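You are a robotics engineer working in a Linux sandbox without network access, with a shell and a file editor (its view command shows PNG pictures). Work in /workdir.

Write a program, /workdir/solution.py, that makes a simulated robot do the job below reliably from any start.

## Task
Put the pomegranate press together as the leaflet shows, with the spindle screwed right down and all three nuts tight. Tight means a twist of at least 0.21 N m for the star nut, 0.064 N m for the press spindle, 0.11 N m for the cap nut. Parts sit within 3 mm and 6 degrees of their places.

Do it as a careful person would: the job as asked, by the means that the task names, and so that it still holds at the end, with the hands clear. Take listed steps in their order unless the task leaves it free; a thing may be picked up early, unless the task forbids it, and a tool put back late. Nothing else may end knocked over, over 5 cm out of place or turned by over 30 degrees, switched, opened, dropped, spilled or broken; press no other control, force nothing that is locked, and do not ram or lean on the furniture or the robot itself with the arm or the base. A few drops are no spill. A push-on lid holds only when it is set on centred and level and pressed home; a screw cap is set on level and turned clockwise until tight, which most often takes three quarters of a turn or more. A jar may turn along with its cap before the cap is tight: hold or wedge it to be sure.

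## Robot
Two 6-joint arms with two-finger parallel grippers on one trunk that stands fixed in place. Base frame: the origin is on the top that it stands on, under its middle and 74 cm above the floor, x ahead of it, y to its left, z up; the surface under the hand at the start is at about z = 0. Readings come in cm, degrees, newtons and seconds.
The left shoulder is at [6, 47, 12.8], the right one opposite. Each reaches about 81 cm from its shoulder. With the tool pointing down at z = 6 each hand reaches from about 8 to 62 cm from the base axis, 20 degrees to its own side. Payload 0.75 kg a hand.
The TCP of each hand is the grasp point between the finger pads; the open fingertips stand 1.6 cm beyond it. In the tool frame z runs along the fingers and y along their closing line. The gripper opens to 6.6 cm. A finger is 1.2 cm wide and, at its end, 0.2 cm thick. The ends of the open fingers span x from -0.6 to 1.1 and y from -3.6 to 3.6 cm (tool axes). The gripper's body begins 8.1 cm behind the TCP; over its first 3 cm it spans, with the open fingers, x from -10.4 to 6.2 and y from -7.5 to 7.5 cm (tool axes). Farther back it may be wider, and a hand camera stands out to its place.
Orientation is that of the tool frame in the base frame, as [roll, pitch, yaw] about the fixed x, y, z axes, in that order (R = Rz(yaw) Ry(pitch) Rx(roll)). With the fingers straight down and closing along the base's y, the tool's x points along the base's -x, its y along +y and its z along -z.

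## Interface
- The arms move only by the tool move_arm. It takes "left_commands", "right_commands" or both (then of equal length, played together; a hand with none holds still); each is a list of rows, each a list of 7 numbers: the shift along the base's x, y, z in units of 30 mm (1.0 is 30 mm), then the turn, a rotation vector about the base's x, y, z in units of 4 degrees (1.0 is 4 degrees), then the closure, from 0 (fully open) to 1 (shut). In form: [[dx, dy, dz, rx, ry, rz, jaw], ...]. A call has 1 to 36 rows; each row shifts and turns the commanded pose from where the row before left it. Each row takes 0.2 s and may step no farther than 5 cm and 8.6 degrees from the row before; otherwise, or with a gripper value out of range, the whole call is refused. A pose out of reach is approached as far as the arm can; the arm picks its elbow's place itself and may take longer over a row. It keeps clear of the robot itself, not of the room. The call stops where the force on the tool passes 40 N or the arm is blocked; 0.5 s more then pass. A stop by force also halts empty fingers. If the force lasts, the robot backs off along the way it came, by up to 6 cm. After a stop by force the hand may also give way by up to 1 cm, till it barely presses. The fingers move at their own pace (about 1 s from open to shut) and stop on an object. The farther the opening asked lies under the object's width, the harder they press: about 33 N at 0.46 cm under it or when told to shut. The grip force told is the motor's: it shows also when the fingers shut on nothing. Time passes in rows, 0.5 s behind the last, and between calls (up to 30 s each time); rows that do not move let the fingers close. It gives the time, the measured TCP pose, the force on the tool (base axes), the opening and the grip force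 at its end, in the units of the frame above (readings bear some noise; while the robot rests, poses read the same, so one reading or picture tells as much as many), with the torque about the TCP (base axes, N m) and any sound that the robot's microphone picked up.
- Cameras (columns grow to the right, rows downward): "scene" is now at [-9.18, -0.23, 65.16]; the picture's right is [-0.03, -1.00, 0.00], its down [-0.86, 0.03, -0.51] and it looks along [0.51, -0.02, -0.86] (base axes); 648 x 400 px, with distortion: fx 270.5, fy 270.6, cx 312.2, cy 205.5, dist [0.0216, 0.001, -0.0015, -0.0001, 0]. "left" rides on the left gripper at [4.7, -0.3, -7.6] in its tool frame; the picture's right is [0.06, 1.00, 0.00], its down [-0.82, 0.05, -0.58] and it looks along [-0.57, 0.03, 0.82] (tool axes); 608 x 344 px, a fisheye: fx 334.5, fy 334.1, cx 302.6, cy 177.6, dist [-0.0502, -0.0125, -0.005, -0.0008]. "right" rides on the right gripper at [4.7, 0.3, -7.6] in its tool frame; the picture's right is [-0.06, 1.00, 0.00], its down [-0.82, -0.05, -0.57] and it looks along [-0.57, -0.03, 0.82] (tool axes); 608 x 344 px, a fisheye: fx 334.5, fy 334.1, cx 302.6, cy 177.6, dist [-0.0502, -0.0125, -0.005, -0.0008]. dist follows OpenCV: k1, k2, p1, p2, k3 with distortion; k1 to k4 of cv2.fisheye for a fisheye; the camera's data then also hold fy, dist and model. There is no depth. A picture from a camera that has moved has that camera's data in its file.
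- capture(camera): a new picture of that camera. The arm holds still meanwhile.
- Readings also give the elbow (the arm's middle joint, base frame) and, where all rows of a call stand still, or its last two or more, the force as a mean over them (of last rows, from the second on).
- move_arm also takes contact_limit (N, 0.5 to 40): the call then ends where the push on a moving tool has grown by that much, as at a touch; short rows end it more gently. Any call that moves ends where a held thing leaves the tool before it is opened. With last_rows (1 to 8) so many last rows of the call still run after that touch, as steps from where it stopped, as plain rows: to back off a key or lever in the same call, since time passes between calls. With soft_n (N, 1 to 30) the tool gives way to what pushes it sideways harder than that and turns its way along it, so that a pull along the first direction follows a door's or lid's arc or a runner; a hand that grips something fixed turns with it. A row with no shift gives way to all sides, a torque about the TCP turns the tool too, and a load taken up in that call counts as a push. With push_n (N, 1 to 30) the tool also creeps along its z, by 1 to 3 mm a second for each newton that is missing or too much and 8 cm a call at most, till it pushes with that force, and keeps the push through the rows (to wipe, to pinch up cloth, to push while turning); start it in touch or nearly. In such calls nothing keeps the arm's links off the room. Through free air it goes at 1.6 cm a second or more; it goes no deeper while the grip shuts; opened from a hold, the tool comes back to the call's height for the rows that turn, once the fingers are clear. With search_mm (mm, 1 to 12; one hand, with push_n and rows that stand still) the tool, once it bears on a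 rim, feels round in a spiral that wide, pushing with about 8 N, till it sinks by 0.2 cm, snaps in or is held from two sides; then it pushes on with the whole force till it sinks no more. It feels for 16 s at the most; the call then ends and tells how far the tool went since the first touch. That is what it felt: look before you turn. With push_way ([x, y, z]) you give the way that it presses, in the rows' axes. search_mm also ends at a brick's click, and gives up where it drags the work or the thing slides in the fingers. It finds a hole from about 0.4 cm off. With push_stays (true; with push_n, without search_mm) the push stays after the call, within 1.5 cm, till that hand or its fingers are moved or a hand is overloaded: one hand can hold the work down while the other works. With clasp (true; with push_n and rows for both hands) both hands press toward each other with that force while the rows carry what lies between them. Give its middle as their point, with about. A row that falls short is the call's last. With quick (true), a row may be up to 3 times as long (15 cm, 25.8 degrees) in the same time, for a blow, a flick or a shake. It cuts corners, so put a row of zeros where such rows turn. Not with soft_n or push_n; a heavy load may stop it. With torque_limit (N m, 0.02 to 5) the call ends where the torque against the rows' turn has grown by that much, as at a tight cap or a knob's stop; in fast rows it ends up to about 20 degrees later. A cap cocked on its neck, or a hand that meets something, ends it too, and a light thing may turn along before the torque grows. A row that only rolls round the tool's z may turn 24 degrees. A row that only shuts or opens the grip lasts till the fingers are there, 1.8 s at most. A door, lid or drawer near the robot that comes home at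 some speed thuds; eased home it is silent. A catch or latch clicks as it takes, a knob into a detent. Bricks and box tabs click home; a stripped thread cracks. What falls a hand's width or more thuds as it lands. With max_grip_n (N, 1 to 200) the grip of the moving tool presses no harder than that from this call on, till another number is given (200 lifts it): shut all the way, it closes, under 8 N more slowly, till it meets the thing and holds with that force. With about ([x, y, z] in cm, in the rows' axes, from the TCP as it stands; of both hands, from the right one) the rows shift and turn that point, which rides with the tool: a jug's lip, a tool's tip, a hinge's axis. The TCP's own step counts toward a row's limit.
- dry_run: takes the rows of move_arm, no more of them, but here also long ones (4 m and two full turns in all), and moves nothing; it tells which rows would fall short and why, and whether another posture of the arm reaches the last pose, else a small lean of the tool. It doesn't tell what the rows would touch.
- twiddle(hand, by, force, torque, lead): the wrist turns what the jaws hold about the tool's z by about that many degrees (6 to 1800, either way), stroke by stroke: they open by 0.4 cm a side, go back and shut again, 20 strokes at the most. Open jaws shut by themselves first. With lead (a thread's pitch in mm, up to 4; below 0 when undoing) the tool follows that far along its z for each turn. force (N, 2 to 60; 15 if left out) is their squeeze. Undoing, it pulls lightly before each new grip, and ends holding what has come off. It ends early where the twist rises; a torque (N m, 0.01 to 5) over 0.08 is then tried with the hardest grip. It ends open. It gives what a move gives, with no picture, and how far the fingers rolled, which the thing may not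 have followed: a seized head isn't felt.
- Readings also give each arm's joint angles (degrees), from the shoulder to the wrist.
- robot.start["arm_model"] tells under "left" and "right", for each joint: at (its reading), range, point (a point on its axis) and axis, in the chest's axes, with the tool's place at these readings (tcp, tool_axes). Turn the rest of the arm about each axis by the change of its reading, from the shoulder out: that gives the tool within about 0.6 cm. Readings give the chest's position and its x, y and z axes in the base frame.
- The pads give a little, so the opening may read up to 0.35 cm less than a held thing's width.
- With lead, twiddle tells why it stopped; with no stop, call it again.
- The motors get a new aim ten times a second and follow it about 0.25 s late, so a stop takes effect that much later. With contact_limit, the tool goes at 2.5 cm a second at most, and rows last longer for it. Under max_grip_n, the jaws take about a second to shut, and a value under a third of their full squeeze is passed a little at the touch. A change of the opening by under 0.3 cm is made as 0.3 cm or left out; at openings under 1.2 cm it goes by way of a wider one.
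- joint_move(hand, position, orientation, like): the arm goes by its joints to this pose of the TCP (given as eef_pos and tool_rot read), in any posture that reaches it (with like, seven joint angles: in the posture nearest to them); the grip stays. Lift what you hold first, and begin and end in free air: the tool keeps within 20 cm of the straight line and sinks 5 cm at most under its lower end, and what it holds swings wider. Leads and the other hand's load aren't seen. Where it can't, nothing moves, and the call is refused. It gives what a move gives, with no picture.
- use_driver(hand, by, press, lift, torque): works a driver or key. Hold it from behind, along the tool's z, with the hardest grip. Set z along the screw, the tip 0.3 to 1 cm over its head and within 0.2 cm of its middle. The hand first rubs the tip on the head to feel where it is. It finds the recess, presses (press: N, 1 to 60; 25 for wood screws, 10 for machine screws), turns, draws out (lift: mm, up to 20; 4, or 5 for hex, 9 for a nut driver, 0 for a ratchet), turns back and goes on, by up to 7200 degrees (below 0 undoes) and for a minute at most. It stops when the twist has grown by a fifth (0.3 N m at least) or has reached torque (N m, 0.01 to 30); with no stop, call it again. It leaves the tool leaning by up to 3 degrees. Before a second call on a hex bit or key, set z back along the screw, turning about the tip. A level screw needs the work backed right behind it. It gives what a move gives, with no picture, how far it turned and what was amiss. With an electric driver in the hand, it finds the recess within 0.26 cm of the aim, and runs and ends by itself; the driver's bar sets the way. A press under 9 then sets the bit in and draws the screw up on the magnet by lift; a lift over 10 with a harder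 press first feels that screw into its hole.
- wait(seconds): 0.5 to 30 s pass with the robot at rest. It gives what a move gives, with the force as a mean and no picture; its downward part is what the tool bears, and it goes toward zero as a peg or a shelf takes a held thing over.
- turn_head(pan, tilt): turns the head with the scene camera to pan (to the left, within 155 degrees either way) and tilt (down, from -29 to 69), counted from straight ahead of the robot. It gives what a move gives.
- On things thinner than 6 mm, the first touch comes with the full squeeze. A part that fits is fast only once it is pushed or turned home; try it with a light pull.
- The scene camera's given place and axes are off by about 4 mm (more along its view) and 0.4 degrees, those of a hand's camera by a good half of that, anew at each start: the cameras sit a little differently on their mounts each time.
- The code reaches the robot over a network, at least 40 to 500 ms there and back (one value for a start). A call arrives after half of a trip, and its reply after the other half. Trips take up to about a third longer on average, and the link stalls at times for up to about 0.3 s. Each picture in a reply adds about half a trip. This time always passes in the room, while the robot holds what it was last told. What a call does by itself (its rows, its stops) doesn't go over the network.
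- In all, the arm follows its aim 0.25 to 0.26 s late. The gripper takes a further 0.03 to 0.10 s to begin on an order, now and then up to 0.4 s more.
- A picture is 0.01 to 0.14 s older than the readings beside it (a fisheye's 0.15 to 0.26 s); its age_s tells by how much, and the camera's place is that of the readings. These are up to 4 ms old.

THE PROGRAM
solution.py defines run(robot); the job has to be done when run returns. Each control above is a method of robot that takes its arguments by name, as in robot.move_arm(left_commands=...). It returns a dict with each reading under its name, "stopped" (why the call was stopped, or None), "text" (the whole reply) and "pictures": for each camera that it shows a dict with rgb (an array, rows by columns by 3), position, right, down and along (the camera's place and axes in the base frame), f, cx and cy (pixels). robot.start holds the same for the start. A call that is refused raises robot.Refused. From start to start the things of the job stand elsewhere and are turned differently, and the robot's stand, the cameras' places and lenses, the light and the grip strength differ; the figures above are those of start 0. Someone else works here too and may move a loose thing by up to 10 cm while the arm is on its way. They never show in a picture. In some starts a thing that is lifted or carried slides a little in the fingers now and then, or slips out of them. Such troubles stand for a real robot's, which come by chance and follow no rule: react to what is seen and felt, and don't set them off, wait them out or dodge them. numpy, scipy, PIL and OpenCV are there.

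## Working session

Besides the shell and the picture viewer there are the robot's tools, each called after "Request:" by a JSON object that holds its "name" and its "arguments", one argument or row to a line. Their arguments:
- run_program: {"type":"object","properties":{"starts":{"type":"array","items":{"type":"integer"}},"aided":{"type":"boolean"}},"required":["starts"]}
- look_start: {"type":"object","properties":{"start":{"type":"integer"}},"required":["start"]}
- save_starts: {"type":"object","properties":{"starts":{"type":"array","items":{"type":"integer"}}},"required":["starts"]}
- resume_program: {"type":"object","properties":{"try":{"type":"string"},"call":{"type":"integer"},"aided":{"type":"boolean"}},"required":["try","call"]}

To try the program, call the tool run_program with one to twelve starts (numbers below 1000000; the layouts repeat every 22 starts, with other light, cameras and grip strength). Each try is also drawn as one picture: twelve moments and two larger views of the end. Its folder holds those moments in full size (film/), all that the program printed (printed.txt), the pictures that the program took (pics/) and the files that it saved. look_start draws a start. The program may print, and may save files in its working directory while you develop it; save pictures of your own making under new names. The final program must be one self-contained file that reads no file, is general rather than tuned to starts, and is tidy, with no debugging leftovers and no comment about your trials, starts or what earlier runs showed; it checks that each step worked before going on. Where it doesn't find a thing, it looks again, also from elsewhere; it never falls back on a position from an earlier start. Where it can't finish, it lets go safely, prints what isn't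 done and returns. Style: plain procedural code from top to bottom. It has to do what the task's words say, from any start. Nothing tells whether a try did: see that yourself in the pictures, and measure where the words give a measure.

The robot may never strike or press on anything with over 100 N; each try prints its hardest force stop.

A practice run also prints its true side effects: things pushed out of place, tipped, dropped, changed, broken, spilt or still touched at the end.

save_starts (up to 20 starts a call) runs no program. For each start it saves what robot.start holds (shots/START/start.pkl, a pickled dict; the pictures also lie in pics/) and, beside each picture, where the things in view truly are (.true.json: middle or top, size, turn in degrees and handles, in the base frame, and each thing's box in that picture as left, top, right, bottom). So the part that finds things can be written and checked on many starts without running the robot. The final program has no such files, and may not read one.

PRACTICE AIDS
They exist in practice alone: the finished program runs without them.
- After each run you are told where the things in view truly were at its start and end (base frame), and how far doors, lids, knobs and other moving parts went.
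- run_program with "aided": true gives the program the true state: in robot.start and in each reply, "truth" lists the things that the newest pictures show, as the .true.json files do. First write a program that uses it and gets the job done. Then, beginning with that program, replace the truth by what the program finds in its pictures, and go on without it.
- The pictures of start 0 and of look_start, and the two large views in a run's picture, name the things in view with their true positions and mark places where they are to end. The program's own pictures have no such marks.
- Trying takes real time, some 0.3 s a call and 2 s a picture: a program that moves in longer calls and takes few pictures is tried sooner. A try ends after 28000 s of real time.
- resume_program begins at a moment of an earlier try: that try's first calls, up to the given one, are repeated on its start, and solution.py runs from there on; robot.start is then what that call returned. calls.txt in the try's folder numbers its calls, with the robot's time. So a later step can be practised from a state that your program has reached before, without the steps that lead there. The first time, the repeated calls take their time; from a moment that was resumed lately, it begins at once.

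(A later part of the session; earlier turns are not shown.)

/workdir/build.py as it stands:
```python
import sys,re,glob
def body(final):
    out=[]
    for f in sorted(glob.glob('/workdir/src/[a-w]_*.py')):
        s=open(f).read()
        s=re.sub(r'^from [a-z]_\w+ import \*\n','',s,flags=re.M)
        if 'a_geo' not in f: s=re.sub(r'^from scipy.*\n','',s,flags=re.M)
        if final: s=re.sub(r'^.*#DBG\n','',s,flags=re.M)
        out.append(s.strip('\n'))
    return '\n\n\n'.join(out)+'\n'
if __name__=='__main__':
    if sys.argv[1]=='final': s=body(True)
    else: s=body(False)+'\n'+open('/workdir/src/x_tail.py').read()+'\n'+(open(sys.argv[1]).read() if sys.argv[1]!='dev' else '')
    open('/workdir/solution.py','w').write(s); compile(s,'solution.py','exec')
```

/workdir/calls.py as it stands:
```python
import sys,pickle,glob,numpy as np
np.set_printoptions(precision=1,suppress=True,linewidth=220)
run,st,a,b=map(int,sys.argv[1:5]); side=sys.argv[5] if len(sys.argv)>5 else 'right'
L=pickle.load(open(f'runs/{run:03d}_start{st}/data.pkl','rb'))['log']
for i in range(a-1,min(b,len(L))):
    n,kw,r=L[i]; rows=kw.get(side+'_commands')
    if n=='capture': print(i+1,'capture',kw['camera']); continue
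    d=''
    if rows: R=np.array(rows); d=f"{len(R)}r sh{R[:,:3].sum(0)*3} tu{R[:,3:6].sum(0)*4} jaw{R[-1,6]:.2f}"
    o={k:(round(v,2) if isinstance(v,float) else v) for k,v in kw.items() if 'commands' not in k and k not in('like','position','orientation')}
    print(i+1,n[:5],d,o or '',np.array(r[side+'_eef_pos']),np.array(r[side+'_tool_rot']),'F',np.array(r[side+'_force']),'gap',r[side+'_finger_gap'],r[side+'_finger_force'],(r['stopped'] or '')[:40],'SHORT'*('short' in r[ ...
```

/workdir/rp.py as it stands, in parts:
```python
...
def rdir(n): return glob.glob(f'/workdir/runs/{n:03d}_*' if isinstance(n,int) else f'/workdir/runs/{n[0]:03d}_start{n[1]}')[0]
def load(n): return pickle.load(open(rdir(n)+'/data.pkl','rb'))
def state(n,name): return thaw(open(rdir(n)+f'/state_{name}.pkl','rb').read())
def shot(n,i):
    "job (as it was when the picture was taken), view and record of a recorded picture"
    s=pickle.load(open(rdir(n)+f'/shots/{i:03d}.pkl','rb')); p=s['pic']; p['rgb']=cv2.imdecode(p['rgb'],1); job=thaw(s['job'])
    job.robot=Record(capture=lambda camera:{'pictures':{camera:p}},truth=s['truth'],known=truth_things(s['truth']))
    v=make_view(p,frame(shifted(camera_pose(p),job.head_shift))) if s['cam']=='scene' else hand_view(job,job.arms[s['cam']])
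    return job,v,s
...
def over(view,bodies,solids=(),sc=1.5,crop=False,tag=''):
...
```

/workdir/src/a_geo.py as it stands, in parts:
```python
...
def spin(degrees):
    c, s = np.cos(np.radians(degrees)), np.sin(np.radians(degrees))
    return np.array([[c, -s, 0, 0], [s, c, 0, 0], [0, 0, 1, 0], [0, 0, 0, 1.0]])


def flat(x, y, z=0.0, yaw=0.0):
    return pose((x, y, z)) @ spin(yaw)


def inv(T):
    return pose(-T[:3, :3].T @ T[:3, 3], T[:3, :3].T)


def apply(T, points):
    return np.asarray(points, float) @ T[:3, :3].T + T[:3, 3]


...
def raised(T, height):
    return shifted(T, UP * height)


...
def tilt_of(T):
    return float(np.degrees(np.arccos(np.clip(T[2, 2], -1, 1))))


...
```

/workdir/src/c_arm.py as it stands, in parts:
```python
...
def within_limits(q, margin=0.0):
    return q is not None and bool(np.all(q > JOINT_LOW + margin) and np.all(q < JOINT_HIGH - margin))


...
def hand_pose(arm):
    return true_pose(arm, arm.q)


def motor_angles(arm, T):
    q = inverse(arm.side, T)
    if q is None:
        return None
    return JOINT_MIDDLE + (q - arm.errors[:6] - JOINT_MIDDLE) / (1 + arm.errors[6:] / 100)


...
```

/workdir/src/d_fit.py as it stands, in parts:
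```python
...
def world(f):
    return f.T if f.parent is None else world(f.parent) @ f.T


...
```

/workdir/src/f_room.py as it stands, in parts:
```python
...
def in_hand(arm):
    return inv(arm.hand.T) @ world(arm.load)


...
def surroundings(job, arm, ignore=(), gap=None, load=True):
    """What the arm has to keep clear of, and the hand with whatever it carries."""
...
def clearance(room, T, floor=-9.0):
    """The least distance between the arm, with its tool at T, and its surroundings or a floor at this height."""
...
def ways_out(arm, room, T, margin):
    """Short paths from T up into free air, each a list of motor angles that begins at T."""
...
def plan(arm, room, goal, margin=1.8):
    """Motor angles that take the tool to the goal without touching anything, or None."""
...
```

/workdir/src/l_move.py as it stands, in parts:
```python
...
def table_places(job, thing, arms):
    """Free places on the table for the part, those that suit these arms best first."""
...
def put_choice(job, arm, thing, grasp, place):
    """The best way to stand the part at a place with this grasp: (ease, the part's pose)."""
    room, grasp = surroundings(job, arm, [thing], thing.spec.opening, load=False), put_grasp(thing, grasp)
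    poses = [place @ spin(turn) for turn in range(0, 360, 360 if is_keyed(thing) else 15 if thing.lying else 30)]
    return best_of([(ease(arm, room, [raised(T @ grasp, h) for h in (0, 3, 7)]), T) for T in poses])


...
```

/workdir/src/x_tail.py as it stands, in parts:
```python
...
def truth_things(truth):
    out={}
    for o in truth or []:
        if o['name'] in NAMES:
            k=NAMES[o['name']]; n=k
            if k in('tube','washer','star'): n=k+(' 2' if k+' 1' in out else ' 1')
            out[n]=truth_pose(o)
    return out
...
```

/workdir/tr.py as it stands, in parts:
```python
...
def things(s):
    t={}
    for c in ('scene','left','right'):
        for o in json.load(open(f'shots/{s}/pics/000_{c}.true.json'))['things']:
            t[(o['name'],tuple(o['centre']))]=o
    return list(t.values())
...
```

```bash
cd /workdir && cat > q48.py <<'EOF'
from rp import *
job=state((41,284),'t224'); arm=job.arms['left']; th=arm.load
print('hand',hand_pose(arm)[:3,3],tilt_of(hand_pose(arm)),arm.q,arm.calibrated,arm.aim_known)
room=surroundings(job,arm)
print('clear',clearance(room,hand_pose(arm)), 'outs',[len(w) for w in ways_out(arm,room,hand_pose(arm),0.9)])
for n,t in job.things.items(): print(n,t.seen,world(t)[:2,3],end='; ')
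print()
print([tuple(np.round(c,1)) for c in job.clutter if c[1]>-50 and c[1]<40])
for p in table_places(job,th,[arm])[:20]:
    s,pl=put_choice(job,arm,th,inv(in_hand(arm)),p); g=raised(pl@inv(in_hand(arm)),4)
    print(p[:2,3],round(s,2),motor_angles(arm,g),[len(w) for w in ways_out(arm,room,g,0.9)],plan(arm,room,g,0.9) is not None)
EOF
python q48.py; python calls.py 041 284 215 252 left | cut -c1-200
```

```text
hand [ 6.29 15.95  3.27] 179.91368078538622 [-88.94   3.78 125.98  -0.62  48.54  58.35] True True
clear 4.16792698665895 outs [6, 6, 6, 9, 10, 10, 10, 14, 14, 14, 18, 18, 18]
base True [ 37.23 -10.52]; leaflet True [55.15  9.64]; rack True [ 46.86 -36.04]; cup True [ 33.48 -18.04]; catcher True [ 33.48 -18.04]; pan True [ 37.23 -10.52]; disc True [ 6.63 16.15]; basket True [23.49 -6.4 ]; plunger True [18.82  4.41]; tube 1 True [ 46.61 -25.55]; tube 2 True [ 46.73 -30.54]; bar True [ 15.17 -32.35]; washer 1 True [ 46.98 -41.34]; washer 2 True [ 47.09 -45.94]; star 1 True [ 29.83 -24.1 ]; star 2 True [ 36.39 -27.72]; spindle True [ 55.84 -34.15]; grip True [ 32.55 -36.67]; cap True [ 29.99 -50.4 ]; 
[(14.9, -3.0, 1.1, 9.0), (16.4, -3.0, 1.1, 6.0), (17.9, -3.0, 1.1, 3.0), (14.9, -1.6, 1.1, 9.0), (16.4, -1.6, 1.1, 8.0), (17.9, -1.6, 1.1, 4.0), (14.9, -0.1, 1.1, 9.0), (16.4, -0.1, 1.1, 6.0), (17.9, -0.1, 1.1, 2.0), (25.3, 37.2, 1.1, 4.0), (26.8, 37.2, 1.1, 3.0), (28.3, 37.2, 1.1, 3.0), (29.8, 37.2, 1.1, 5.0), (31.3, 37.2, 1.1, 3.0), (25.3, 38.6, 1.1, 5.0), (31.3, 38.6, 1.1, 3.0)]
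[25.  16.5] -9.0 [-58.35   8.9  113.05  -0.44  56.7   88.91] [4, 4, 5, 6, 8, 8, 9, 10, 12, 12, 13, 14, 16, 16, 17, 18] True
[22. 15.] -9.0 [-63.68   8.71 113.32  -0.46  56.64  83.59] [4, 4, 5, 6, 8, 8, 9, 10, 12, 12, 13, 14, 16, 16, 17, 18] True
[13. 12.] -9.0 [-78.83   8.75 113.26  -0.55  56.67  68.46] [4, 4, 5, 6, 8, 8, 9, 10, 12, 12, 13, 14, 16, 16, 17, 18] True
[28. 18.] -9.0 [-53.09   9.59 112.07  -0.41  56.98  94.16] [4, 4, 5, 6, 8, 8, 9, 10, 12, 12, 13, 14, 16, 16, 17, 18] True
[23.5 15. ] -9.0 [-61.57   9.82 111.76  -0.45  57.1   85.7 ] [4, 4, 5, 6, 8, 8, 9, 10, 12, 12, 13, 14, 16, 16, 17, 18] True
[26.5 18. ] -9.0 [-55.03   8.18 114.07  -0.42  56.4   92.22] [4, 4, 5, 6, 8, 8, 9, 10, 12, 12, 13, 14, 16, 16, 17, 18] True
[11.5 12. ] -9.0 [-81.19   8.35 113.83  -0.56  56.5   66.1 ] [4, 4, 5, 6, 8, 8, 9, 10, 12, 12, 13, 14, 16, 16, 17, 18] True
[10.  10.5] -9.0 [-83.82  10.47 110.81  -0.58  57.4   63.47] [5, 6, 9, 10, 13, 14, 17, 18] True
[26.5 16.5] -9.0 [-56.35  10.2  111.21  -0.43  57.25  90.91] [4, 4, 5, 6, 8, 8, 9, 10, 12, 12, 13, 14, 16, 16, 17, 18] True
[10. 12.] -9.0 [-83.58   8.05 114.25  -0.58  56.38  63.71] [4, 4, 5, 6, 8, 8, 9, 10, 12, 12, 13, 14, 16, 16, 17, 18] True
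[23.5 16.5] -9.0 [-60.43   7.67 114.77  -0.45  56.22  86.83] [4, 4, 5, 6, 8, 8, 9, 10, 12, 12, 13, 14, 16, 16, 17, 18] True
[20.5 15. ] -9.0 [-65.87   7.69 114.75  -0.48  56.23  81.4 ] [4, 4, 5, 6, 8, 8, 9, 10, 12, 12, 13, 14, 16, 16, 17, 18] True
[11.5 10.5] -9.0 [-81.53  10.76 110.4   -0.56  57.53  65.76] [4, 4, 5, 6, 8, 8, 9, 10, 12, 12, 13, 14, 16, 16, 17, 18] True
[29.5 18. ] -9.0 [-51.25  11.07 109.95  -0.4   57.63  96.01] [4, 4, 5, 6, 8, 8, 9, 10, 12, 12, 13, 14, 16, 16, 17, 18] True
[23.5 13.5] -9.0 [-62.63  11.98 108.63  -0.46  58.07  84.64] [4, 4, 5, 6, 8, 8, 9, 10, 12, 12, 13, 14, 16, 16, 17, 18] True
[20.5 16.5] -9.0 [-64.85   5.46 117.8   -0.47  55.4   82.41] [4, 4, 5, 6, 8, 8, 9, 10, 12, 12, 13, 14, 16, 16, 17, 18] True
[19.  16.5] -9.0 [-67.19   4.48 119.12  -0.48  55.07  80.08] [4, 4, 5, 6, 8, 8, 9, 10, 12, 12, 13, 14, 16, 16, 17] True
[31.  16.5] -9.0 [-50.89  14.51 104.87  -0.4   59.28  96.37] [4, 4, 5, 6, 8, 8, 9, 10, 12, 12, 13, 14, 16, 16, 17, 18] True
[16. 12.] -9.0 [-74.22   9.85 111.71  -0.52  57.13  73.06] [4, 4, 5, 6, 8, 8, 9, 10, 12, 12, 13, 14, 16, 16, 17, 18] True
[11.5  9. ] -9.0 [-81.84  13.18 106.86  -0.57  58.66  65.46] [5, 6, 9, 10, 13, 14, 17, 18] True
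215 move_ 36r sh[-17.1 -37.1 -19.6] tu[   3.1   -0.3 -167.5] jaw0.00  [10.3 17.   8.5] [178.4   1.4  33.3] F [-0.6 -0.6  3.1] gap 6.6 0.1  
216 move_ 4r sh[ 0.2 -0.4 -0.9] tu[-1.1 -0.3  0.3] jaw0.00  [10.3 16.9  7. ] [178.3   1.4  33. ] F [-0.7  1.3 -1.5] gap 6.6 0.1  
217 capture left
218 move_ 10r sh[-4.  -1.3 -3.1] tu[0.2 0.4 0.1] jaw0.00  [ 6.5 15.7  3.9] [178.5   1.5  33.2] F [-0.1  5.1 -0.9] gap 6.6 0.1  
219 capture left
220 move_ 9r sh[-0. -0. -2.] tu[ 0.1 -0.   0. ] jaw0.00  [ 6.4 15.8  1.7] [178.9   1.2  33.1] F [-0.1  1.7 -0.7] gap 6.6 0.0  
221 capture left
222 move_ 2r sh[0. 0. 0.] tu[0. 0. 0.] jaw1.00 {'max_grip_n': 20} [ 6.4 15.7  1.8] [178.9   1.2  33.1] F [-0.3 -0.5 -0.3] gap 5.37 17.6  
223 move_ 2r sh[0. 0. 0.] tu[0. 0. 0.] jaw1.00 {'max_grip_n': 20} [ 6.4 15.7  1.8] [178.9   1.2  33.1] F [ 0.5 -0.9  1. ] gap 5.37 17.9  
224 move_ 7r sh[0.  0.  1.5] tu[ 0.1  0.  -0.2] jaw1.00  [ 6.4 15.4  3.2] [178.8   1.3  33.1] F [-0.2 -1.7 -2.1] gap 5.37 17.7  
225 move_ 9r sh[-0.  -0.1  3. ] tu[-0.1  0.  -0. ] jaw1.00  [ 6.4 15.3  6.2] [178.8   1.3  33. ] F [-0.2 -0.5 -1.6] gap 5.37 17.1  
226 move_ 36r sh[23.3 34.5 19.6] tu[ -3.1   2.7 149.1] jaw1.00  [29.9 49.6 25.4] [-179.6    1.8 -178.3] F [-0.2 -0.1 -3.2] gap 5.37 17.4  
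227 move_ 7r sh[-2.4  4.3  1. ] tu[-0.8  1.1 18.3] jaw1.00  [27.3 54.  26.9] [-179.4    1.9 -159.5] F [-1.9 -0.7 -2.9] gap 5.37 17.1  
228 turn_  {'pan': 0, 'tilt': 56} [27.3 54.  26.9] [-179.4    1.9 -159.5] F [-0.8 -0.6 -2.2] gap 5.37 18.0  
229 capture scene
230 move_  {'max_grip_n': 200} [27.3 54.  27. ] [-179.4    1.9 -159.5] F [-1.5 -0.5 -0.9] gap 5.37 18.2  
231 move_   [27.4 54.  27. ] [-179.4    1.9 -159.5] F [-0.5  0.1 -0.8] gap 5.37 17.5  
232 capture right
233 move_   [27.3 54.  27. ] [-179.4    1.9 -159.4] F [-0.6 -0.1 -1.7] gap 5.37 17.8  
234 move_  {'max_grip_n': 200} [27.3 54.  27. ] [-179.3    1.9 -159.4] F [ 0.1 -0.8 -0.3] gap 5.37 17.3  
235 move_  {'max_grip_n': 200} [27.3 54.  27. ] [-179.3    1.9 -159.4] F [ 0.1 -0.2 -0.7] gap 5.37 16.9  
236 move_   [27.3 54.  27. ] [-179.3    1.9 -159.4] F [-0.4 -0.1 -1.4] gap 5.37 18.2  
237 move_   [27.3 54.  27. ] [-179.3    1.9 -159.4] F [0.  0.2 0.4] gap 5.37 18.1  
238 move_  {'max_grip_n': 200} [27.3 54.  27. ] [-179.3    1.9 -159.4] F [ 0.2 -0.5 -1.1] gap 5.37 17.8  
239 move_   [27.3 54.  27. ] [-179.3    1.9 -159.4] F [ 0.8 -0.6 -0.3] gap 5.37 17.9  
240 capture right
241 capture right
242 move_   [27.3 54.  27. ] [-179.3    1.9 -159.4] F [ 0.4 -0.8 -0.4] gap 5.37 17.4  
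243 capture right
244 move_   [27.3 54.  27. ] [-179.3    1.9 -159.4] F [ 0.4 -1.5 -0.5] gap 5.37 17.5  
245 capture right
246 move_   [27.3 54.  27. ] [-179.3    1.8 -159.4] F [-0.4  0.2 -1.3] gap 5.37 17.8  
247 capture right
248 move_ 9r sh[-0.1 -0.   3.1] tu[-0.  -0.2 -0.1] jaw1.00  [27.4 54.  30.1] [-179.3    2.1 -159.5] F [-0.3  0.6 -1.3] gap 5.37 17.6  
249 move_ 9r sh[-0. -0.  3.] tu[ 0.1 -0.1 -0.1] jaw1.00  [27.4 54.  33.2] [-179.2    2.1 -159.5] F [3.8 0.9 3.6] gap 5.37 17.5  
250 move_ 36r sh[-30.3  21.3  -1.5] tu[2.1 2.4 6.6] jaw1.00  [-3.3 75.8 31.3] [ 179.7    1.5 -153.3] F [-2.   6.7  4.2] gap 5.37 18.0  
251 move_ 4r sh[-0.   0.3 -1.5] tu[-0.2 -0.   0.1] jaw1.00  [-3.3 75.7 29.8] [ 179.7    1.5 -153.3] F [-0.6  2.4  2. ] gap 5.37 17.7  
252 capture left
```

View /workdir/runs/041_start277/film.png

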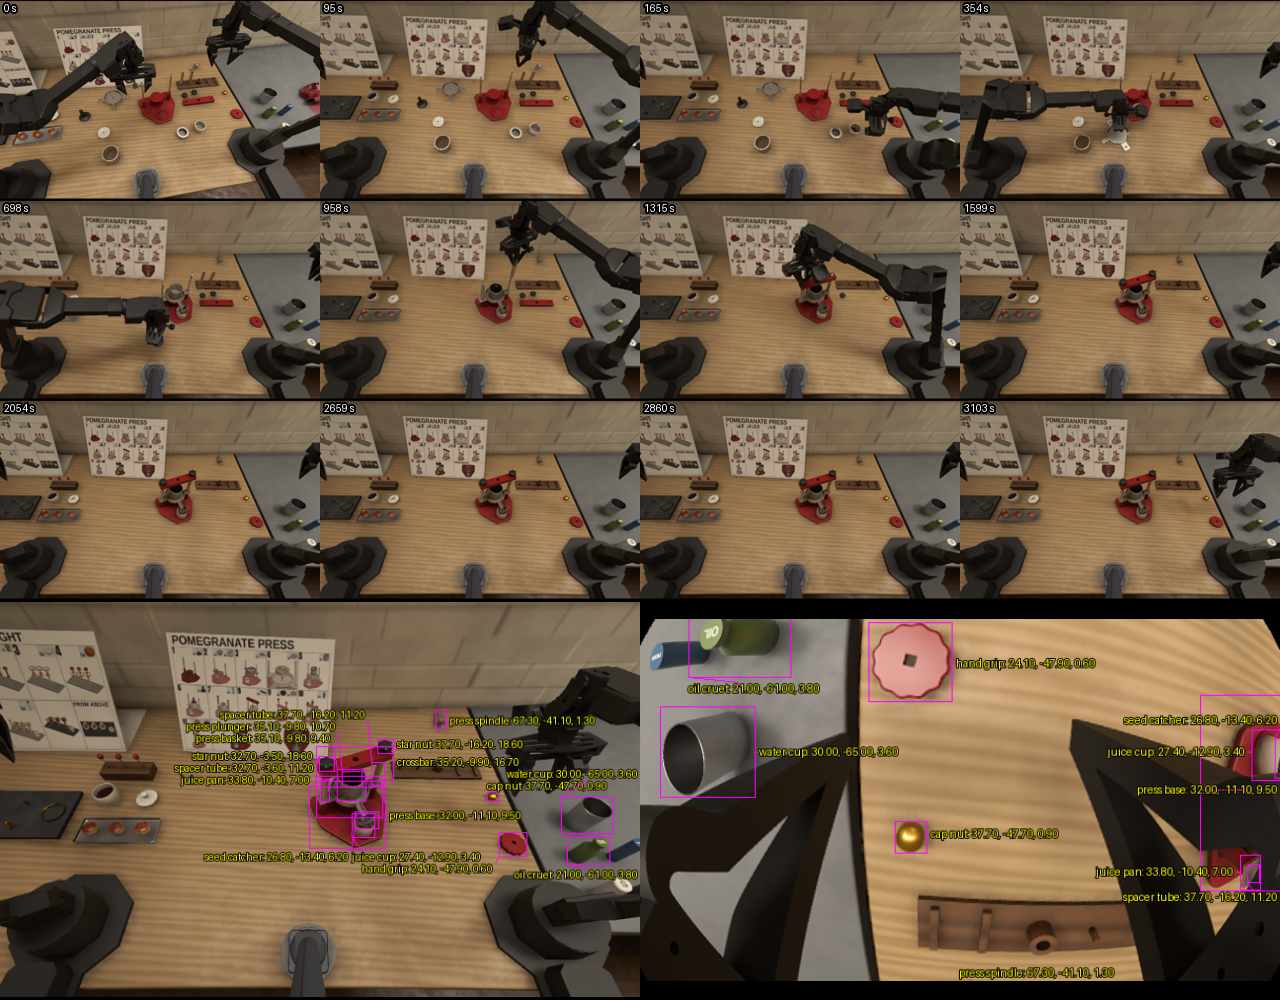

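```bash
cd /workdir && cat > q49.py <<'EOF'
from rp import *
job,v,s=shot((41,284),60); arm=job.arms['left']; th=job.things['disc']
job0=state((41,284),'pan')
job=state((41,284),'t224'); arm=job.arms['left']; th=arm.load; room=surroundings(job,arm)
print('tips',apply(hand_pose(arm),room.hand[:,:3])[:,2].min(), world(th)[2,3], in_hand(arm)[:3,3])
for turn in range(0,360,30):
    g=raised(flat(10,-9)@spin(turn)@inv(in_hand(arm)),4); q=motor_angles(arm,g)
    if not within_limits(q): continue
    print(turn,q,round(clearance(room,g),2),[round(clearance(room,raised(g,h)),2) for h in (3,6,9,12)],[len(w) for w in ways_out(arm,room,g,0.9)],plan(arm,room,g,0.9) is not None)
EOF
python q49.py; grep -n -B8 -A14 "no free way" runs/041_start269/log.txt | cut -c1-200
```

```text
tips 1.4993130252158444 1.499313025215844 [0.4  0.   1.77]
0 [-85.78  48.85  45.87  -0.58  84.11  61.5 ] 2.02 [2.02, 2.02, 2.02, -9.0] [4, 4, 4] False
30 [-85.6   49.31  44.99  -0.72  84.48  31.71] 2.35 [2.35, 2.35, -9.0, -9.0] [4, 4, 4] False
60 [-85.36  49.41  44.8   -0.82  84.46   1.97] 2.9 [2.91, 2.89, -9.0, -9.0] [4, 4, 5] False
90 [-85.14  49.11  45.37  -0.84  84.05 -27.8 ] 1.19 [2.05, 3.05, -9.0, -9.0] [4, 4, 5, 9] False
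120 [-85.    48.5   46.52  -0.8   83.37 -57.64] 1.3 [2.05, 3.01, 3.15, -9.0] [4, 4, 5, 9] False
150 [-84.97  47.76  47.9   -0.69  82.63 -87.61] 1.52 [2.12, 3.15, 3.22, -9.0] [4, 4, 5, 9] False
180 [ -85.06   47.1    49.15   -0.55   82.01 -117.7 ] 2.34 [2.34, 2.34, 2.34, -9.0] [4, 4, 5, 6, 8, 8, 9, 13] False
210 [ -85.25   46.67   49.95   -0.41   81.68 -147.89] 2.27 [2.27, 2.27, 2.27, -9.0] [4, 4, 8, 8] False
270 [-85.71  46.86  49.6   -0.29  82.1  151.51] 0.03 [0.03, 0.03, 0.03, -9.0] [4, 6, 8, 10, 14, 18] True
300 [-85.85  47.43  48.54  -0.34  82.73 121.39] -0.97 [-0.97, -0.97, -0.97, -9.0] [6, 12, 16] True
330 [-85.88  48.15  47.18  -0.44  83.46  91.39] 1.81 [1.93, 1.93, 1.93, -9.0] [4, 4, 4] False
1-  !! 2 move_arm stopped in row 36 (left hand): the arm was blocked; the commanded pose is now the measured one []
2-  !! 4 move_arm stopped in row 33 (left hand): the arm was blocked; the commanded pose is now the measured one []
3-  !! 6 move_arm stopped in row 33 (left hand): the arm was blocked; the commanded pose is now the measured one []
4:Trouble: no free way to a pose.
5-  !! 8 move_arm stopped in row 33 (left hand): the arm was blocked; the commanded pose is now the measured one []
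6-  !! 10 move_arm stopped in row 34 (left hand): the arm was blocked; the commanded pose is now the measured one []
7-  survey {'cup': 0.56, 'disc': 0.82, 'catcher': 0.58, 'star 1': 0.65, 'star 2': 0.59, 'cap': 0.43, 'basket': 0.48, 'grip': 0.66, 'plunger': 0.7} ['spindle']
8-  survey {'cup': 0.56, 'disc': 0.82, 'catcher': 0.58, 'star 1': 0.64, 'star 2': 0.59, 'cap': 0.43, 'basket': 0.48, 'grip': 0.65, 'plunger': 0.7} ['spindle']
9-  calibrated right [2.35 1.24 1.17 3.23 1.58 1.04 1.88] [-0.33 -0.15 -0.   -1.22  2.29 -2.09 -0.12 -0.28 -0.37 -0.3  -0.34  0.  ]
10-  head again [-0. -0.] [-0.41 -0.29]
11-  sweep ['spindle'] {'spindle': 0.25}
12-  rack 0.44 [ 0.38 -0.2   0.09 -0.04  0.13 -0.75]
13-  spindle 0.84 [ 52.51 -32.3    1.3 ] -128
14-== ready call 54 shot 15 t=168.6
15-  grasp 2.99
16-  look 0.4 0.86 [ 0.07  0.24 -0.01] 0
17-  look 0.4 0.94 [-0.07  0.02 -0.02] 0
18-  look 0.31 0.82 [ 0.01 -0.02  0.01] 0
```

```bash
cd /workdir && python calls.py 041 269 1 14 left | cut -c1-230; python - <<'EOF'
from rp import *
L=load((41,269))['log']
for i in range(0,13): print(i+1,L[i][0],L[i][2].get('left_joint angles'),L[i][2].get('left_elbow'))
print(L[1][2]['text'])
EOF
grep -l "was blocked" runs/0[34]*/log.txt
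```

```text
1 joint  {'hand': 'left'} [29.1 -0.7 19.9] [177.1  -1.6 180. ] F [-0.6  1.1 -0.6] gap 6.61 0.1  
2 move_ 36r sh[-2.5 54.5  6.5] tu[-1.2 -2.9 18.1] jaw0.00  [48.6 23.4 32.6] [-173.3    6.1 -169.4] F [-4.2  2.6 -4.8] gap 6.61 0.1 stopped in row 36 (left hand): the arm w 
3 joint  {'hand': 'left'} [48.6 23.5 32.7] [-173.3    6.  -169.3] F [ 5.5 -2.7  6.2] gap 6.61 0.0  
4 move_ 33r sh[-21.5  30.4  -6. ] tu[5.5 7.4 8.1] jaw0.00  [50.6 28.4 33.6] [-173.2    7.7 -167.8] F [-0.7 -0.5 -1.3] gap 6.61 0.0 stopped in row 33 (left hand): the arm w 
5 joint  {'hand': 'left'} [50.6 28.4 33.8] [-173.     7.9 -167.8] F [ 4.7 -2.3  7.1] gap 6.61 0.0  
6 move_ 33r sh[-23.4  25.5  -7. ] tu[5.  9.1 6.6] jaw0.00  [51.7 32.7 34.6] [-173.1    9.2 -166.8] F [-0.3  0.4 -0.4] gap 6.61 0.1 stopped in row 33 (left hand): the arm w 
7 joint  {'hand': 'left'} [51.7 32.8 34.7] [-173.1    9.3 -166.7] F [ 5.  -1.8  6.6] gap 6.61 0.1  
8 move_ 33r sh[-24.5  21.2  -7.9] tu[ 4.6 10.6  5.7] jaw0.00  [52.5 37.  35.4] [-173.6   10.6 -165.7] F [-1.3  0.7 -1. ] gap 6.61 0.0 stopped in row 33 (left hand): the arm w 
9 joint  {'hand': 'left'} [52.5 37.  35.8] [-173.5   11.1 -165.5] F [ 5.  -0.3  6.2] gap 6.61 0.1  
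10 move_ 34r sh[-25.3  16.9  -8.7] tu[ 3.5 11.9  4.7] jaw0.00  [52.3 40.6 36.8] [-173.8   12.5 -164.5] F [-5.1  1.2 -8.2] gap 6.61 0.0 stopped in row 34 (left hand): the arm w 
11 joint  {'hand': 'left'} [52.3 40.6 37.1] [-173.6   12.7 -164.4] F [ 5.2 -0.6  6.9] gap 6.61 0.1  
12 move_ 33r sh[-25.1  13.3 -10.1] tu[ 2.6 13.7  3.6] jaw0.00  [26.8 53.9 27.3] [-179.9    0.9 -162.1] F [-1.3 -1.  -0.5] gap 6.61 0.2  
13 joint  {'hand': 'right'} [26.8 54.  27.3] [-179.9    0.9 -162. ] F [-1.1 -0.6  0.2] gap 6.61 0.0  
14 move_   [26.8 54.  27.3] [-179.9    0.9 -162. ] F [-0.4 -0.5 -0.1] gap 6.61 0.1  
1 joint_move [64.1, 53.5, 0.0, 8.7, 0.2, 121.1, 64.1] [18.11, 22.1, 25.91]
2 move_arm [28.3, 42.9, 0.0, 1.0, 1.9, 127.1, 39.7] [27.81, 35.2, 30.69]
3 joint_move [28.3, 42.1, 0.0, 2.5, 1.8, 126.5, 39.7] [27.6, 35.4, 31.1]
4 move_arm [22.1, 41.6, 0.0, 1.3, 1.7, 126.9, 34.9] [28.6, 37.79, 31.3]
5 joint_move [22.1, 40.7, 0.0, 2.7, 1.7, 126.2, 34.9] [28.3, 37.91, 31.71]
6 move_arm [16.7, 40.4, 0.0, 1.3, 1.9, 126.9, 30.6] [29.0, 40.11, 31.8]
7 joint_move [16.7, 39.7, 0.0, 2.4, 1.7, 126.4, 30.5] [28.8, 40.19, 32.1]
8 move_arm [11.6, 39.5, 0.0, 1.3, 1.5, 126.9, 26.3] [29.2, 42.21, 32.19]
9 joint_move [11.6, 37.7, 0.0, 4.3, 1.3, 125.3, 26.3] [28.61, 42.38, 32.91]
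10 move_arm [7.4, 37.4, 0.0, 1.9, 1.2, 126.8, 23.0] [28.8, 44.0, 32.99]
11 joint_move [7.4, 36.7, 0.0, 2.9, 1.2, 126.3, 23.1] [28.5, 44.11, 33.29]
12 move_arm [-18.5, -26.3, 0.0, 106.9, 0.1, 98.5, -0.6] [-1.57, 44.49, 42.29]
13 joint_move [-18.7, -26.3, 0.0, 106.9, 0.1, 98.5, -0.8] [-1.58, 44.4, 42.32]
time: 9.2
left_eef_pos: [48.64, 23.43, 32.6]
left_tool_rot: [-173.3, 6.1, -169.4]
left_force: [-4.2, 2.6, -4.8]
left_ft_torque: [0.05, 0.15, -0.05]
left_finger_gap: 6.61
left_finger_force: 0.1
left_joint angles: [28.3, 42.9, 0.0, 1.0, 1.9, 127.1, 39.7]
left_elbow: [27.81, 35.2, 30.69]
right_eef_pos: [29.89, -33.61, 28.6]
right_tool_rot: [-179.8, -0.3, -179.9]
right_force: [-0.8, -1.5, -1.1]
right_ft_torque: [0.05, -0.02, -0.01]
right_finger_gap: 6.61
right_finger_force: 0.0
right_joint angles: [29.2, -15.1, 0.0, 95.0, 0.0, 100.4, 29.1]
right_elbow: [4.2, -48.0, 43.31]
left joints allow a turn about the tool's z of: [0.0, 0.0]
chest position: [-0.01, 0.0, 12.81]
chest axes: [[1.0, 0.0, 0.0], [0.0, 1.0, 0.0], [0.0, 0.0, 1.0]]
head pan, tilt: [-24.9, 56.1]
stops so far: 1
stopped in row 36 (left hand): the arm was blocked; the commanded pose is now the measured one
runs/041_start269/log.txt
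```

View /workdir/runs/041_start269/film.png

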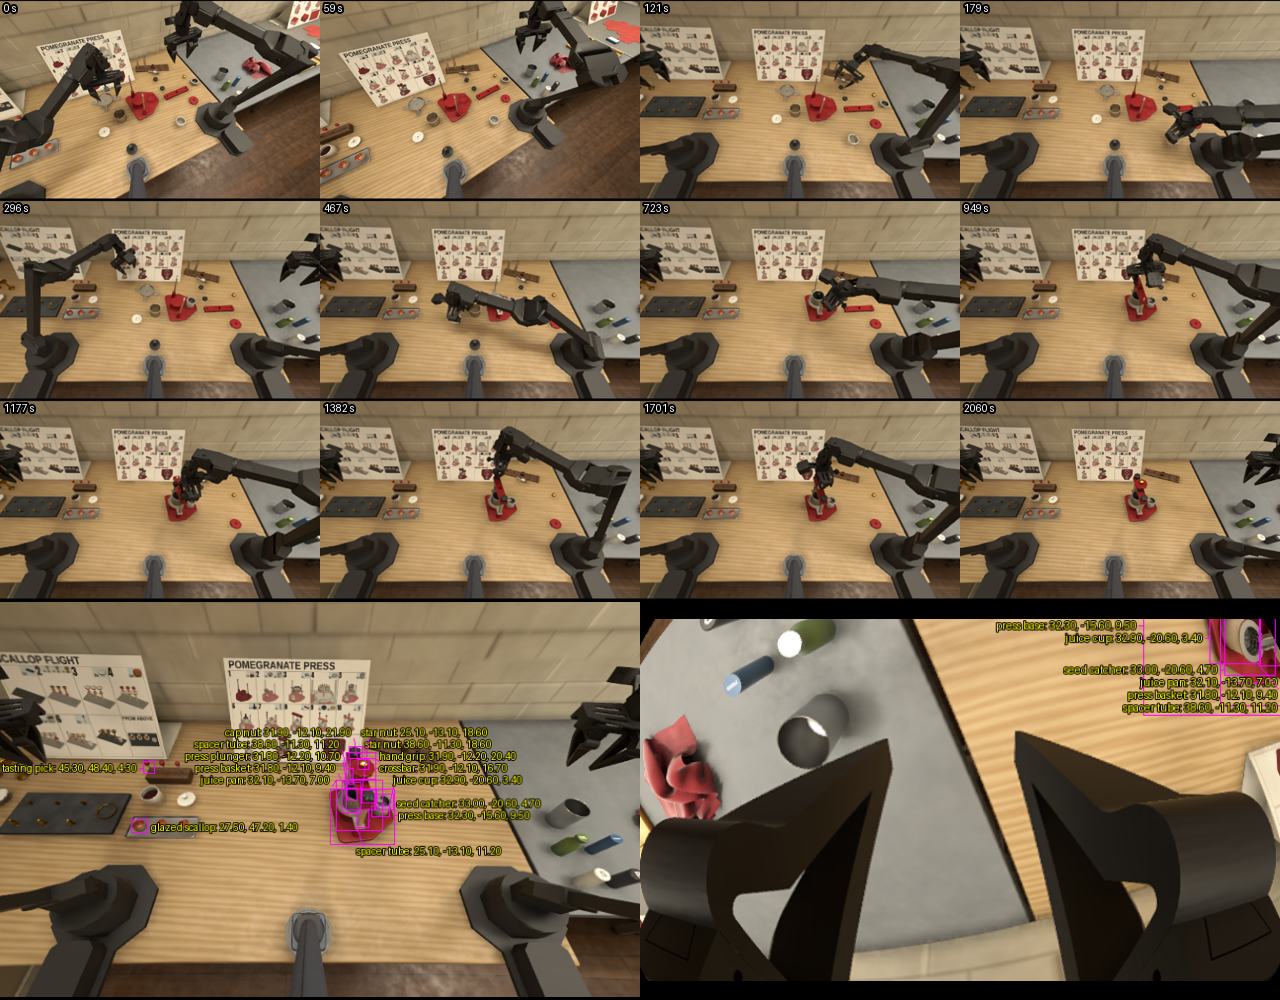

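```bash
cd /workdir && cat > q50.py <<'EOF'
import sys,pickle,glob,numpy as np
from rp import *
def track(run,st,names):
    d=rdir((run,st)); last={}
    for f in sorted(glob.glob(d+'/shots/*.pkl')):
        s=pickle.load(open(f,'rb')); T=truth_things(s['truth'])
        if 'base' not in T: continue
        for n in names:
            if n in T:
                P=inv(T['base'])@T[n]; v=np.r_[P[:3,3],tilt_of(P)/10]
                if n not in last or np.abs(v-last[n]).max()>0.19:
                    print(f[-7:-4],'call',s['call'],n,P[:3,3],round(tilt_of(P))); last[n]=v
if __name__=='__main__': track(int(sys.argv[1]),int(sys.argv[2]),sys.argv[3:])
EOF
python q50.py 41 277 cup catcher; python q50.py 41 279 cup catcher; grep -E "^==|dragged" runs/041_start279/log.txt | cut -c1-150
```

```text
000 call 6 cup [ 13.25 -20.43   0.  ] 0
000 call 6 catcher [  4.96 -19.99   0.  ] 0
023 call 75 cup [ 0.19 -8.43  3.  ] 1
024 call 77 cup [ 0.29 -8.45  2.1 ] 1
025 call 81 cup [ 0.06 -8.42  1.4 ] 0
030 call 98 catcher [ 0.17 -8.36  7.  ] 1
031 call 100 catcher [ 0.2  -8.25  5.8 ] 0
032 call 106 catcher [ 0.18 -8.34  3.7 ] 0
058 call 210 catcher [ 0.4  -9.78  5.52] 47
000 call 6 cup [-6.13 10.27  0.  ] 0
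000 call 6 catcher [20.64 -7.46  0.  ] 0
016 call 52 cup [ 0.03 -8.49  3.9 ] 1
017 call 54 cup [-0.26 -8.49  2.3 ] 0
018 call 60 cup [ 0.03 -8.42  1.7 ] 0
019 call 66 cup [-0.07 -8.44  1.4 ] 0
023 call 80 catcher [-0.17 -8.48  6.6 ] 1
024 call 82 catcher [-0.05 -8.56  5.8 ] 1
025 call 86 catcher [ 0.05 -8.52  3.7 ] 0
055 call 196 cup [ 0.19 -8.27  1.71] 7
055 call 196 catcher [ 0.24 -8.69  3.91] 7
194 call 1016 catcher [ 0.03 -8.62  3.91] 6
== ready call 38 shot 12 t=122.9
== cup call 66 shot 19 t=189.3
== catcher call 90 shot 26 t=247.2
== pan call 185 shot 53 t=508.9
  dragged -6.8 [-2. -3.  0.] [  31.14   -6.88 -102.88] [  29.23   -9.95 -103.49] 0.51 [  29.21   -9.76 -103.35] -1.1318125959514163
== disc call 251 shot 66 t=690.1
== basket call 275 shot 73 t=747.0
== plunger call 338 shot 85 t=903.7
== tube 1 call 373 shot 91 t=992.5
== tube 2 call 409 shot 97 t=1085.0
== bar call 444 shot 106 t=1169.8
== washer 1 call 471 shot 114 t=1232.3
== washer 2 call 497 shot 122 t=1289.6
== star 1 call 611 shot 134 t=1546.0
== star 2 call 710 shot 146 t=1775.6
== spindle call 877 shot 175 t=2190.5
== grip call 914 shot 181 t=2343.9
== cap call 1033 shot 196 t=2633.2
```

```bash
cd /workdir && python calls.py 041 277 199 211 right | cut -c1-200; python calls.py 041 279 185 197 right | cut -c1-200; python - <<'EOF'
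from rp import *
ims=[]
for st,ids in ((277,(57,58)),(279,(54,55))):
    for i in ids:
        job,v,s=shot((41,st),i); ims.append(over(v,[],sc=1.2,tag=f'{st} {i}'))
cv2.imwrite('v/o.png',np.vstack([np.hstack(ims[:2]),np.hstack(ims[2:])]))
EOF
grep -h dragged runs/03[78]*/log.txt runs/041*/log.txt | cut -c1-120
```

```text
199 capture right
200 move_ 2r sh[0. 0. 0.] tu[0. 0. 0.] jaw0.52 {'max_grip_n': 200} [ 25.2 -14.8  13. ] [-179.8    1.9 -121.4] F [ 0.4 -0.9 -0.8] gap 3.21 0.0  
201 move_ 30r sh[ 9.5 12.1  9.4] tu[38.2 -3.2 54.1] jaw0.52  [35.2 -2.2 21.2] [-179.1   34.9  -63.1] F [5.6 5.7 2.8] gap 3.21 0.1  
202 capture right
203 move_ 23r sh[  0.2  -0.  -11.5] tu[ 0.1 -0.3  0. ] jaw0.52  [35.  -2.6 10.1] [-177.9   34.9  -62.4] F [4.1 4.  0.2] gap 3.21 0.1  
204 move_ 2r sh[0. 0. 0.] tu[0. 0. 0.] jaw1.00 {'max_grip_n': 200} [35.1 -2.5 10.1] [-177.7   35.   -62.5] F [3.9 5.7 0.2] gap 0.73 33.3  
205 move_ 2r sh[0. 0. 0.] tu[0. 0. 0.] jaw1.00 {'max_grip_n': 200} [35.1 -2.5 10.1] [-177.7   35.   -62.5] F [4.8 5.  0.2] gap 0.73 33.0  
206 move_ 18r sh[-2.3 -1.1 -0.1] tu[ 0. -0.  0.] jaw1.00  [32.7 -3.3 10.1] [-177.4   35.2  -62.5] F [ 8.  13.2 -0.4] gap 0.76 32.3  
207 move_ 1r sh[0.1 0.3 0.1] tu[ 0.4 -0.5 -0.5] jaw1.00  [32.7 -3.3 10.1] [-177.5   35.2  -62.7] F [3.3 5.3 1.1] gap 0.76 32.9  
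208 move_ 2r sh[0. 0. 0.] tu[0. 0. 0.] jaw0.52 {'max_grip_n': 200} [32.6 -3.4  9.8] [-177.6   35.1  -62.8] F [ 4.8  4.3 -0.4] gap 3.16 0.1  
209 move_ 24r sh[-0.3 -0.2 11.7] tu[ 0.2  0.3 -0.1] jaw0.52  [32.6 -3.4 21.9] [-177.5   35.1  -62.7] F [-0.5 -0.5  0.5] gap 3.16 0.1  
210 capture right
211 move_ 27r sh[ -5.1 -50.5   4.4] tu[ -29.6   23.5 -131. ] jaw0.52  [ 27.2 -53.9  27.6] [-179.9    3.2  162.5] F [0.2 1.  1.6] gap 3.16 0.1  
185 capture right
186 move_ 2r sh[0. 0. 0.] tu[0. 0. 0.] jaw0.52 {'max_grip_n': 200} [ 20.3 -11.2  15.3] [ 177.8   -0.8 -114.8] F [ 1.8  1.7 -1.1] gap 3.2 0.0  
187 move_ 30r sh[12.8 10.1  7.5] tu[42.2  1.  49.2] jaw0.52  [33.4 -0.8 22.1] [177.8  36.8 -61.1] F [ 0.8  1.6 -0.5] gap 3.2 0.0  
188 capture right
189 move_ 24r sh[  0.2   0.4 -11.7] tu[ 0.   0.  -0.4] jaw0.52  [33.2 -0.7 10.9] [178.4  36.9 -60.9] F [-1.4 -0.2  0.5] gap 3.2 0.2  
190 move_ 2r sh[0. 0. 0.] tu[0. 0. 0.] jaw1.00 {'max_grip_n': 200} [33.2 -0.6 10.9] [178.1  36.9 -61.2] F [1.7 2.3 0.1] gap 0.75 26.4  
191 move_ 2r sh[0. 0. 0.] tu[0. 0. 0.] jaw1.00 {'max_grip_n': 200} [33.2 -0.6 10.9] [178.1  36.9 -61.2] F [ 1.3  1.4 -0.2] gap 0.75 25.9  
192 move_ 25r sh[-2.3 -3.3 -0.4] tu[-0.2  0.2 -0.2] jaw1.00  [31.3 -3.7 10.9] [178.7  37.8 -62.2] F [ 8.2 13.2  0.6] gap 0.75 26.1  
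193 move_ 1r sh[0.3 0.2 0.2] tu[ 0.9 -0.2 -0.9] jaw1.00  [31.3 -3.7 10.9] [178.7  37.7 -62.3] F [5.4 6.1 4.1] gap 0.75 25.5  
194 move_ 2r sh[0. 0. 0.] tu[0. 0. 0.] jaw0.52 {'max_grip_n': 200} [31.2 -3.7 10.8] [178.5  37.6 -62.4] F [3.6 3.4 0.7] gap 3.26 0.0  
195 move_ 24r sh[-0.4 -0.4 11.8] tu[-0.3 -0.   0.7] jaw0.52  [31.  -4.1 22.7] [178.7  37.1 -61.4] F [0.3 0.9 0.1] gap 3.26 0.1  
196 capture right
197 move_ 28r sh[ -4.3 -49.8   3.8] tu[ -35.9   24.8 -134.3] jaw0.52  [ 26.5 -53.9  27.2] [177.9  -0.3 159.8] F [ 0.   0.2 -0.9] gap 3.26 0.1  
  dragged -6.8 [-1. -1.  0.] [ 40.44 -16.03 -95.59] [ 39.43 -16.34 -90.23] 0.41 [ 39.48 -16.33 -89.56] -1.29113742295619
  dragged -6.8 [-4. -3.  0.] [ 39.44  -9.02 -85.63] [ 36.62 -11.11 -69.56] 0.35 [ 36.58 -10.87 -69.64] -0.48310274023817
  dragged -6.8 [-1. -2.  0.] [ 36.24  -9.54 -78.  ] [ 35.14 -10.86 -71.58] 0.45 [ 35.09 -10.69 -71.59] -0.95853728871285
  dragged -6.8 [-2. -3.  0.] [  31.88   -7.42 -103.82] [  29.84  -10.54 -104.21] 0.46 [  29.85  -10.42 -104.17] -1.35535
  dragged -6.8 [-3. -5.  0.] [ 35.26  -6.03 -92.35] [ 32.39 -10.74 -84.95] 0.45 [ 32.38 -10.7  -84.96] -1.29506094303526
  dragged -6.8 [-2. -3.  0.] [ 32.98  -6.43 -82.72] [ 31.36  -9.02 -75.07] 0.41 [ 31.17  -8.41 -75.02] -0.63910046941986
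  dragged 6.8 [-4. -7.  0.] [39.49 -6.34 -1.63] [ 36.72 -10.98 -28.75] 0.41 [ 36.82 -11.04 -28.75] -1.1405309730704118
  dragged -6.8 [-6. -2.  0.] [ 38.88  -8.6  -85.11] [ 35.43  -9.73 -63.67] 0.42 [ 35.47  -9.58 -63.84] -0.55963597569051
  dragged -6.8 [-2. -1.  0.] [ 36.18  -9.61 -77.75] [ 34.83 -10.15 -69.07] 0.49 [ 34.75  -9.93 -69.1 ] -0.72493386221499
  dragged -6.8 [-2. -3.  0.] [  31.14   -6.88 -102.88] [  29.23   -9.95 -103.49] 0.51 [  29.21   -9.76 -103.35] -1.13181
  dragged -6.8 [-3. -5.  0.] [ 35.54  -6.27 -92.69] [ 32.77 -10.91 -86.18] 0.42 [ 32.71 -10.71 -86.1 ] -1.05688359641789
  dragged -6.8 [-2. -3.  0.] [ 33.85  -6.9  -83.47] [ 32.26  -9.3  -76.02] 0.44 [ 32.14  -8.97 -75.96] -0.59919749992051
  dragged 6.8 [-4. -6.  0.] [39.59 -6.37 -2.44] [ 37.09 -10.49 -26.52] 0.52 [ 37.23 -10.52 -26.45] -0.48376228969217294
  dragged 6.8 [-1. -1.  0.] [ 37.48 -10.1  -31.02] [ 37.14 -10.94 -36.94] 0.42 [ 37.07 -10.92 -37.01] -0.887326425228536
```

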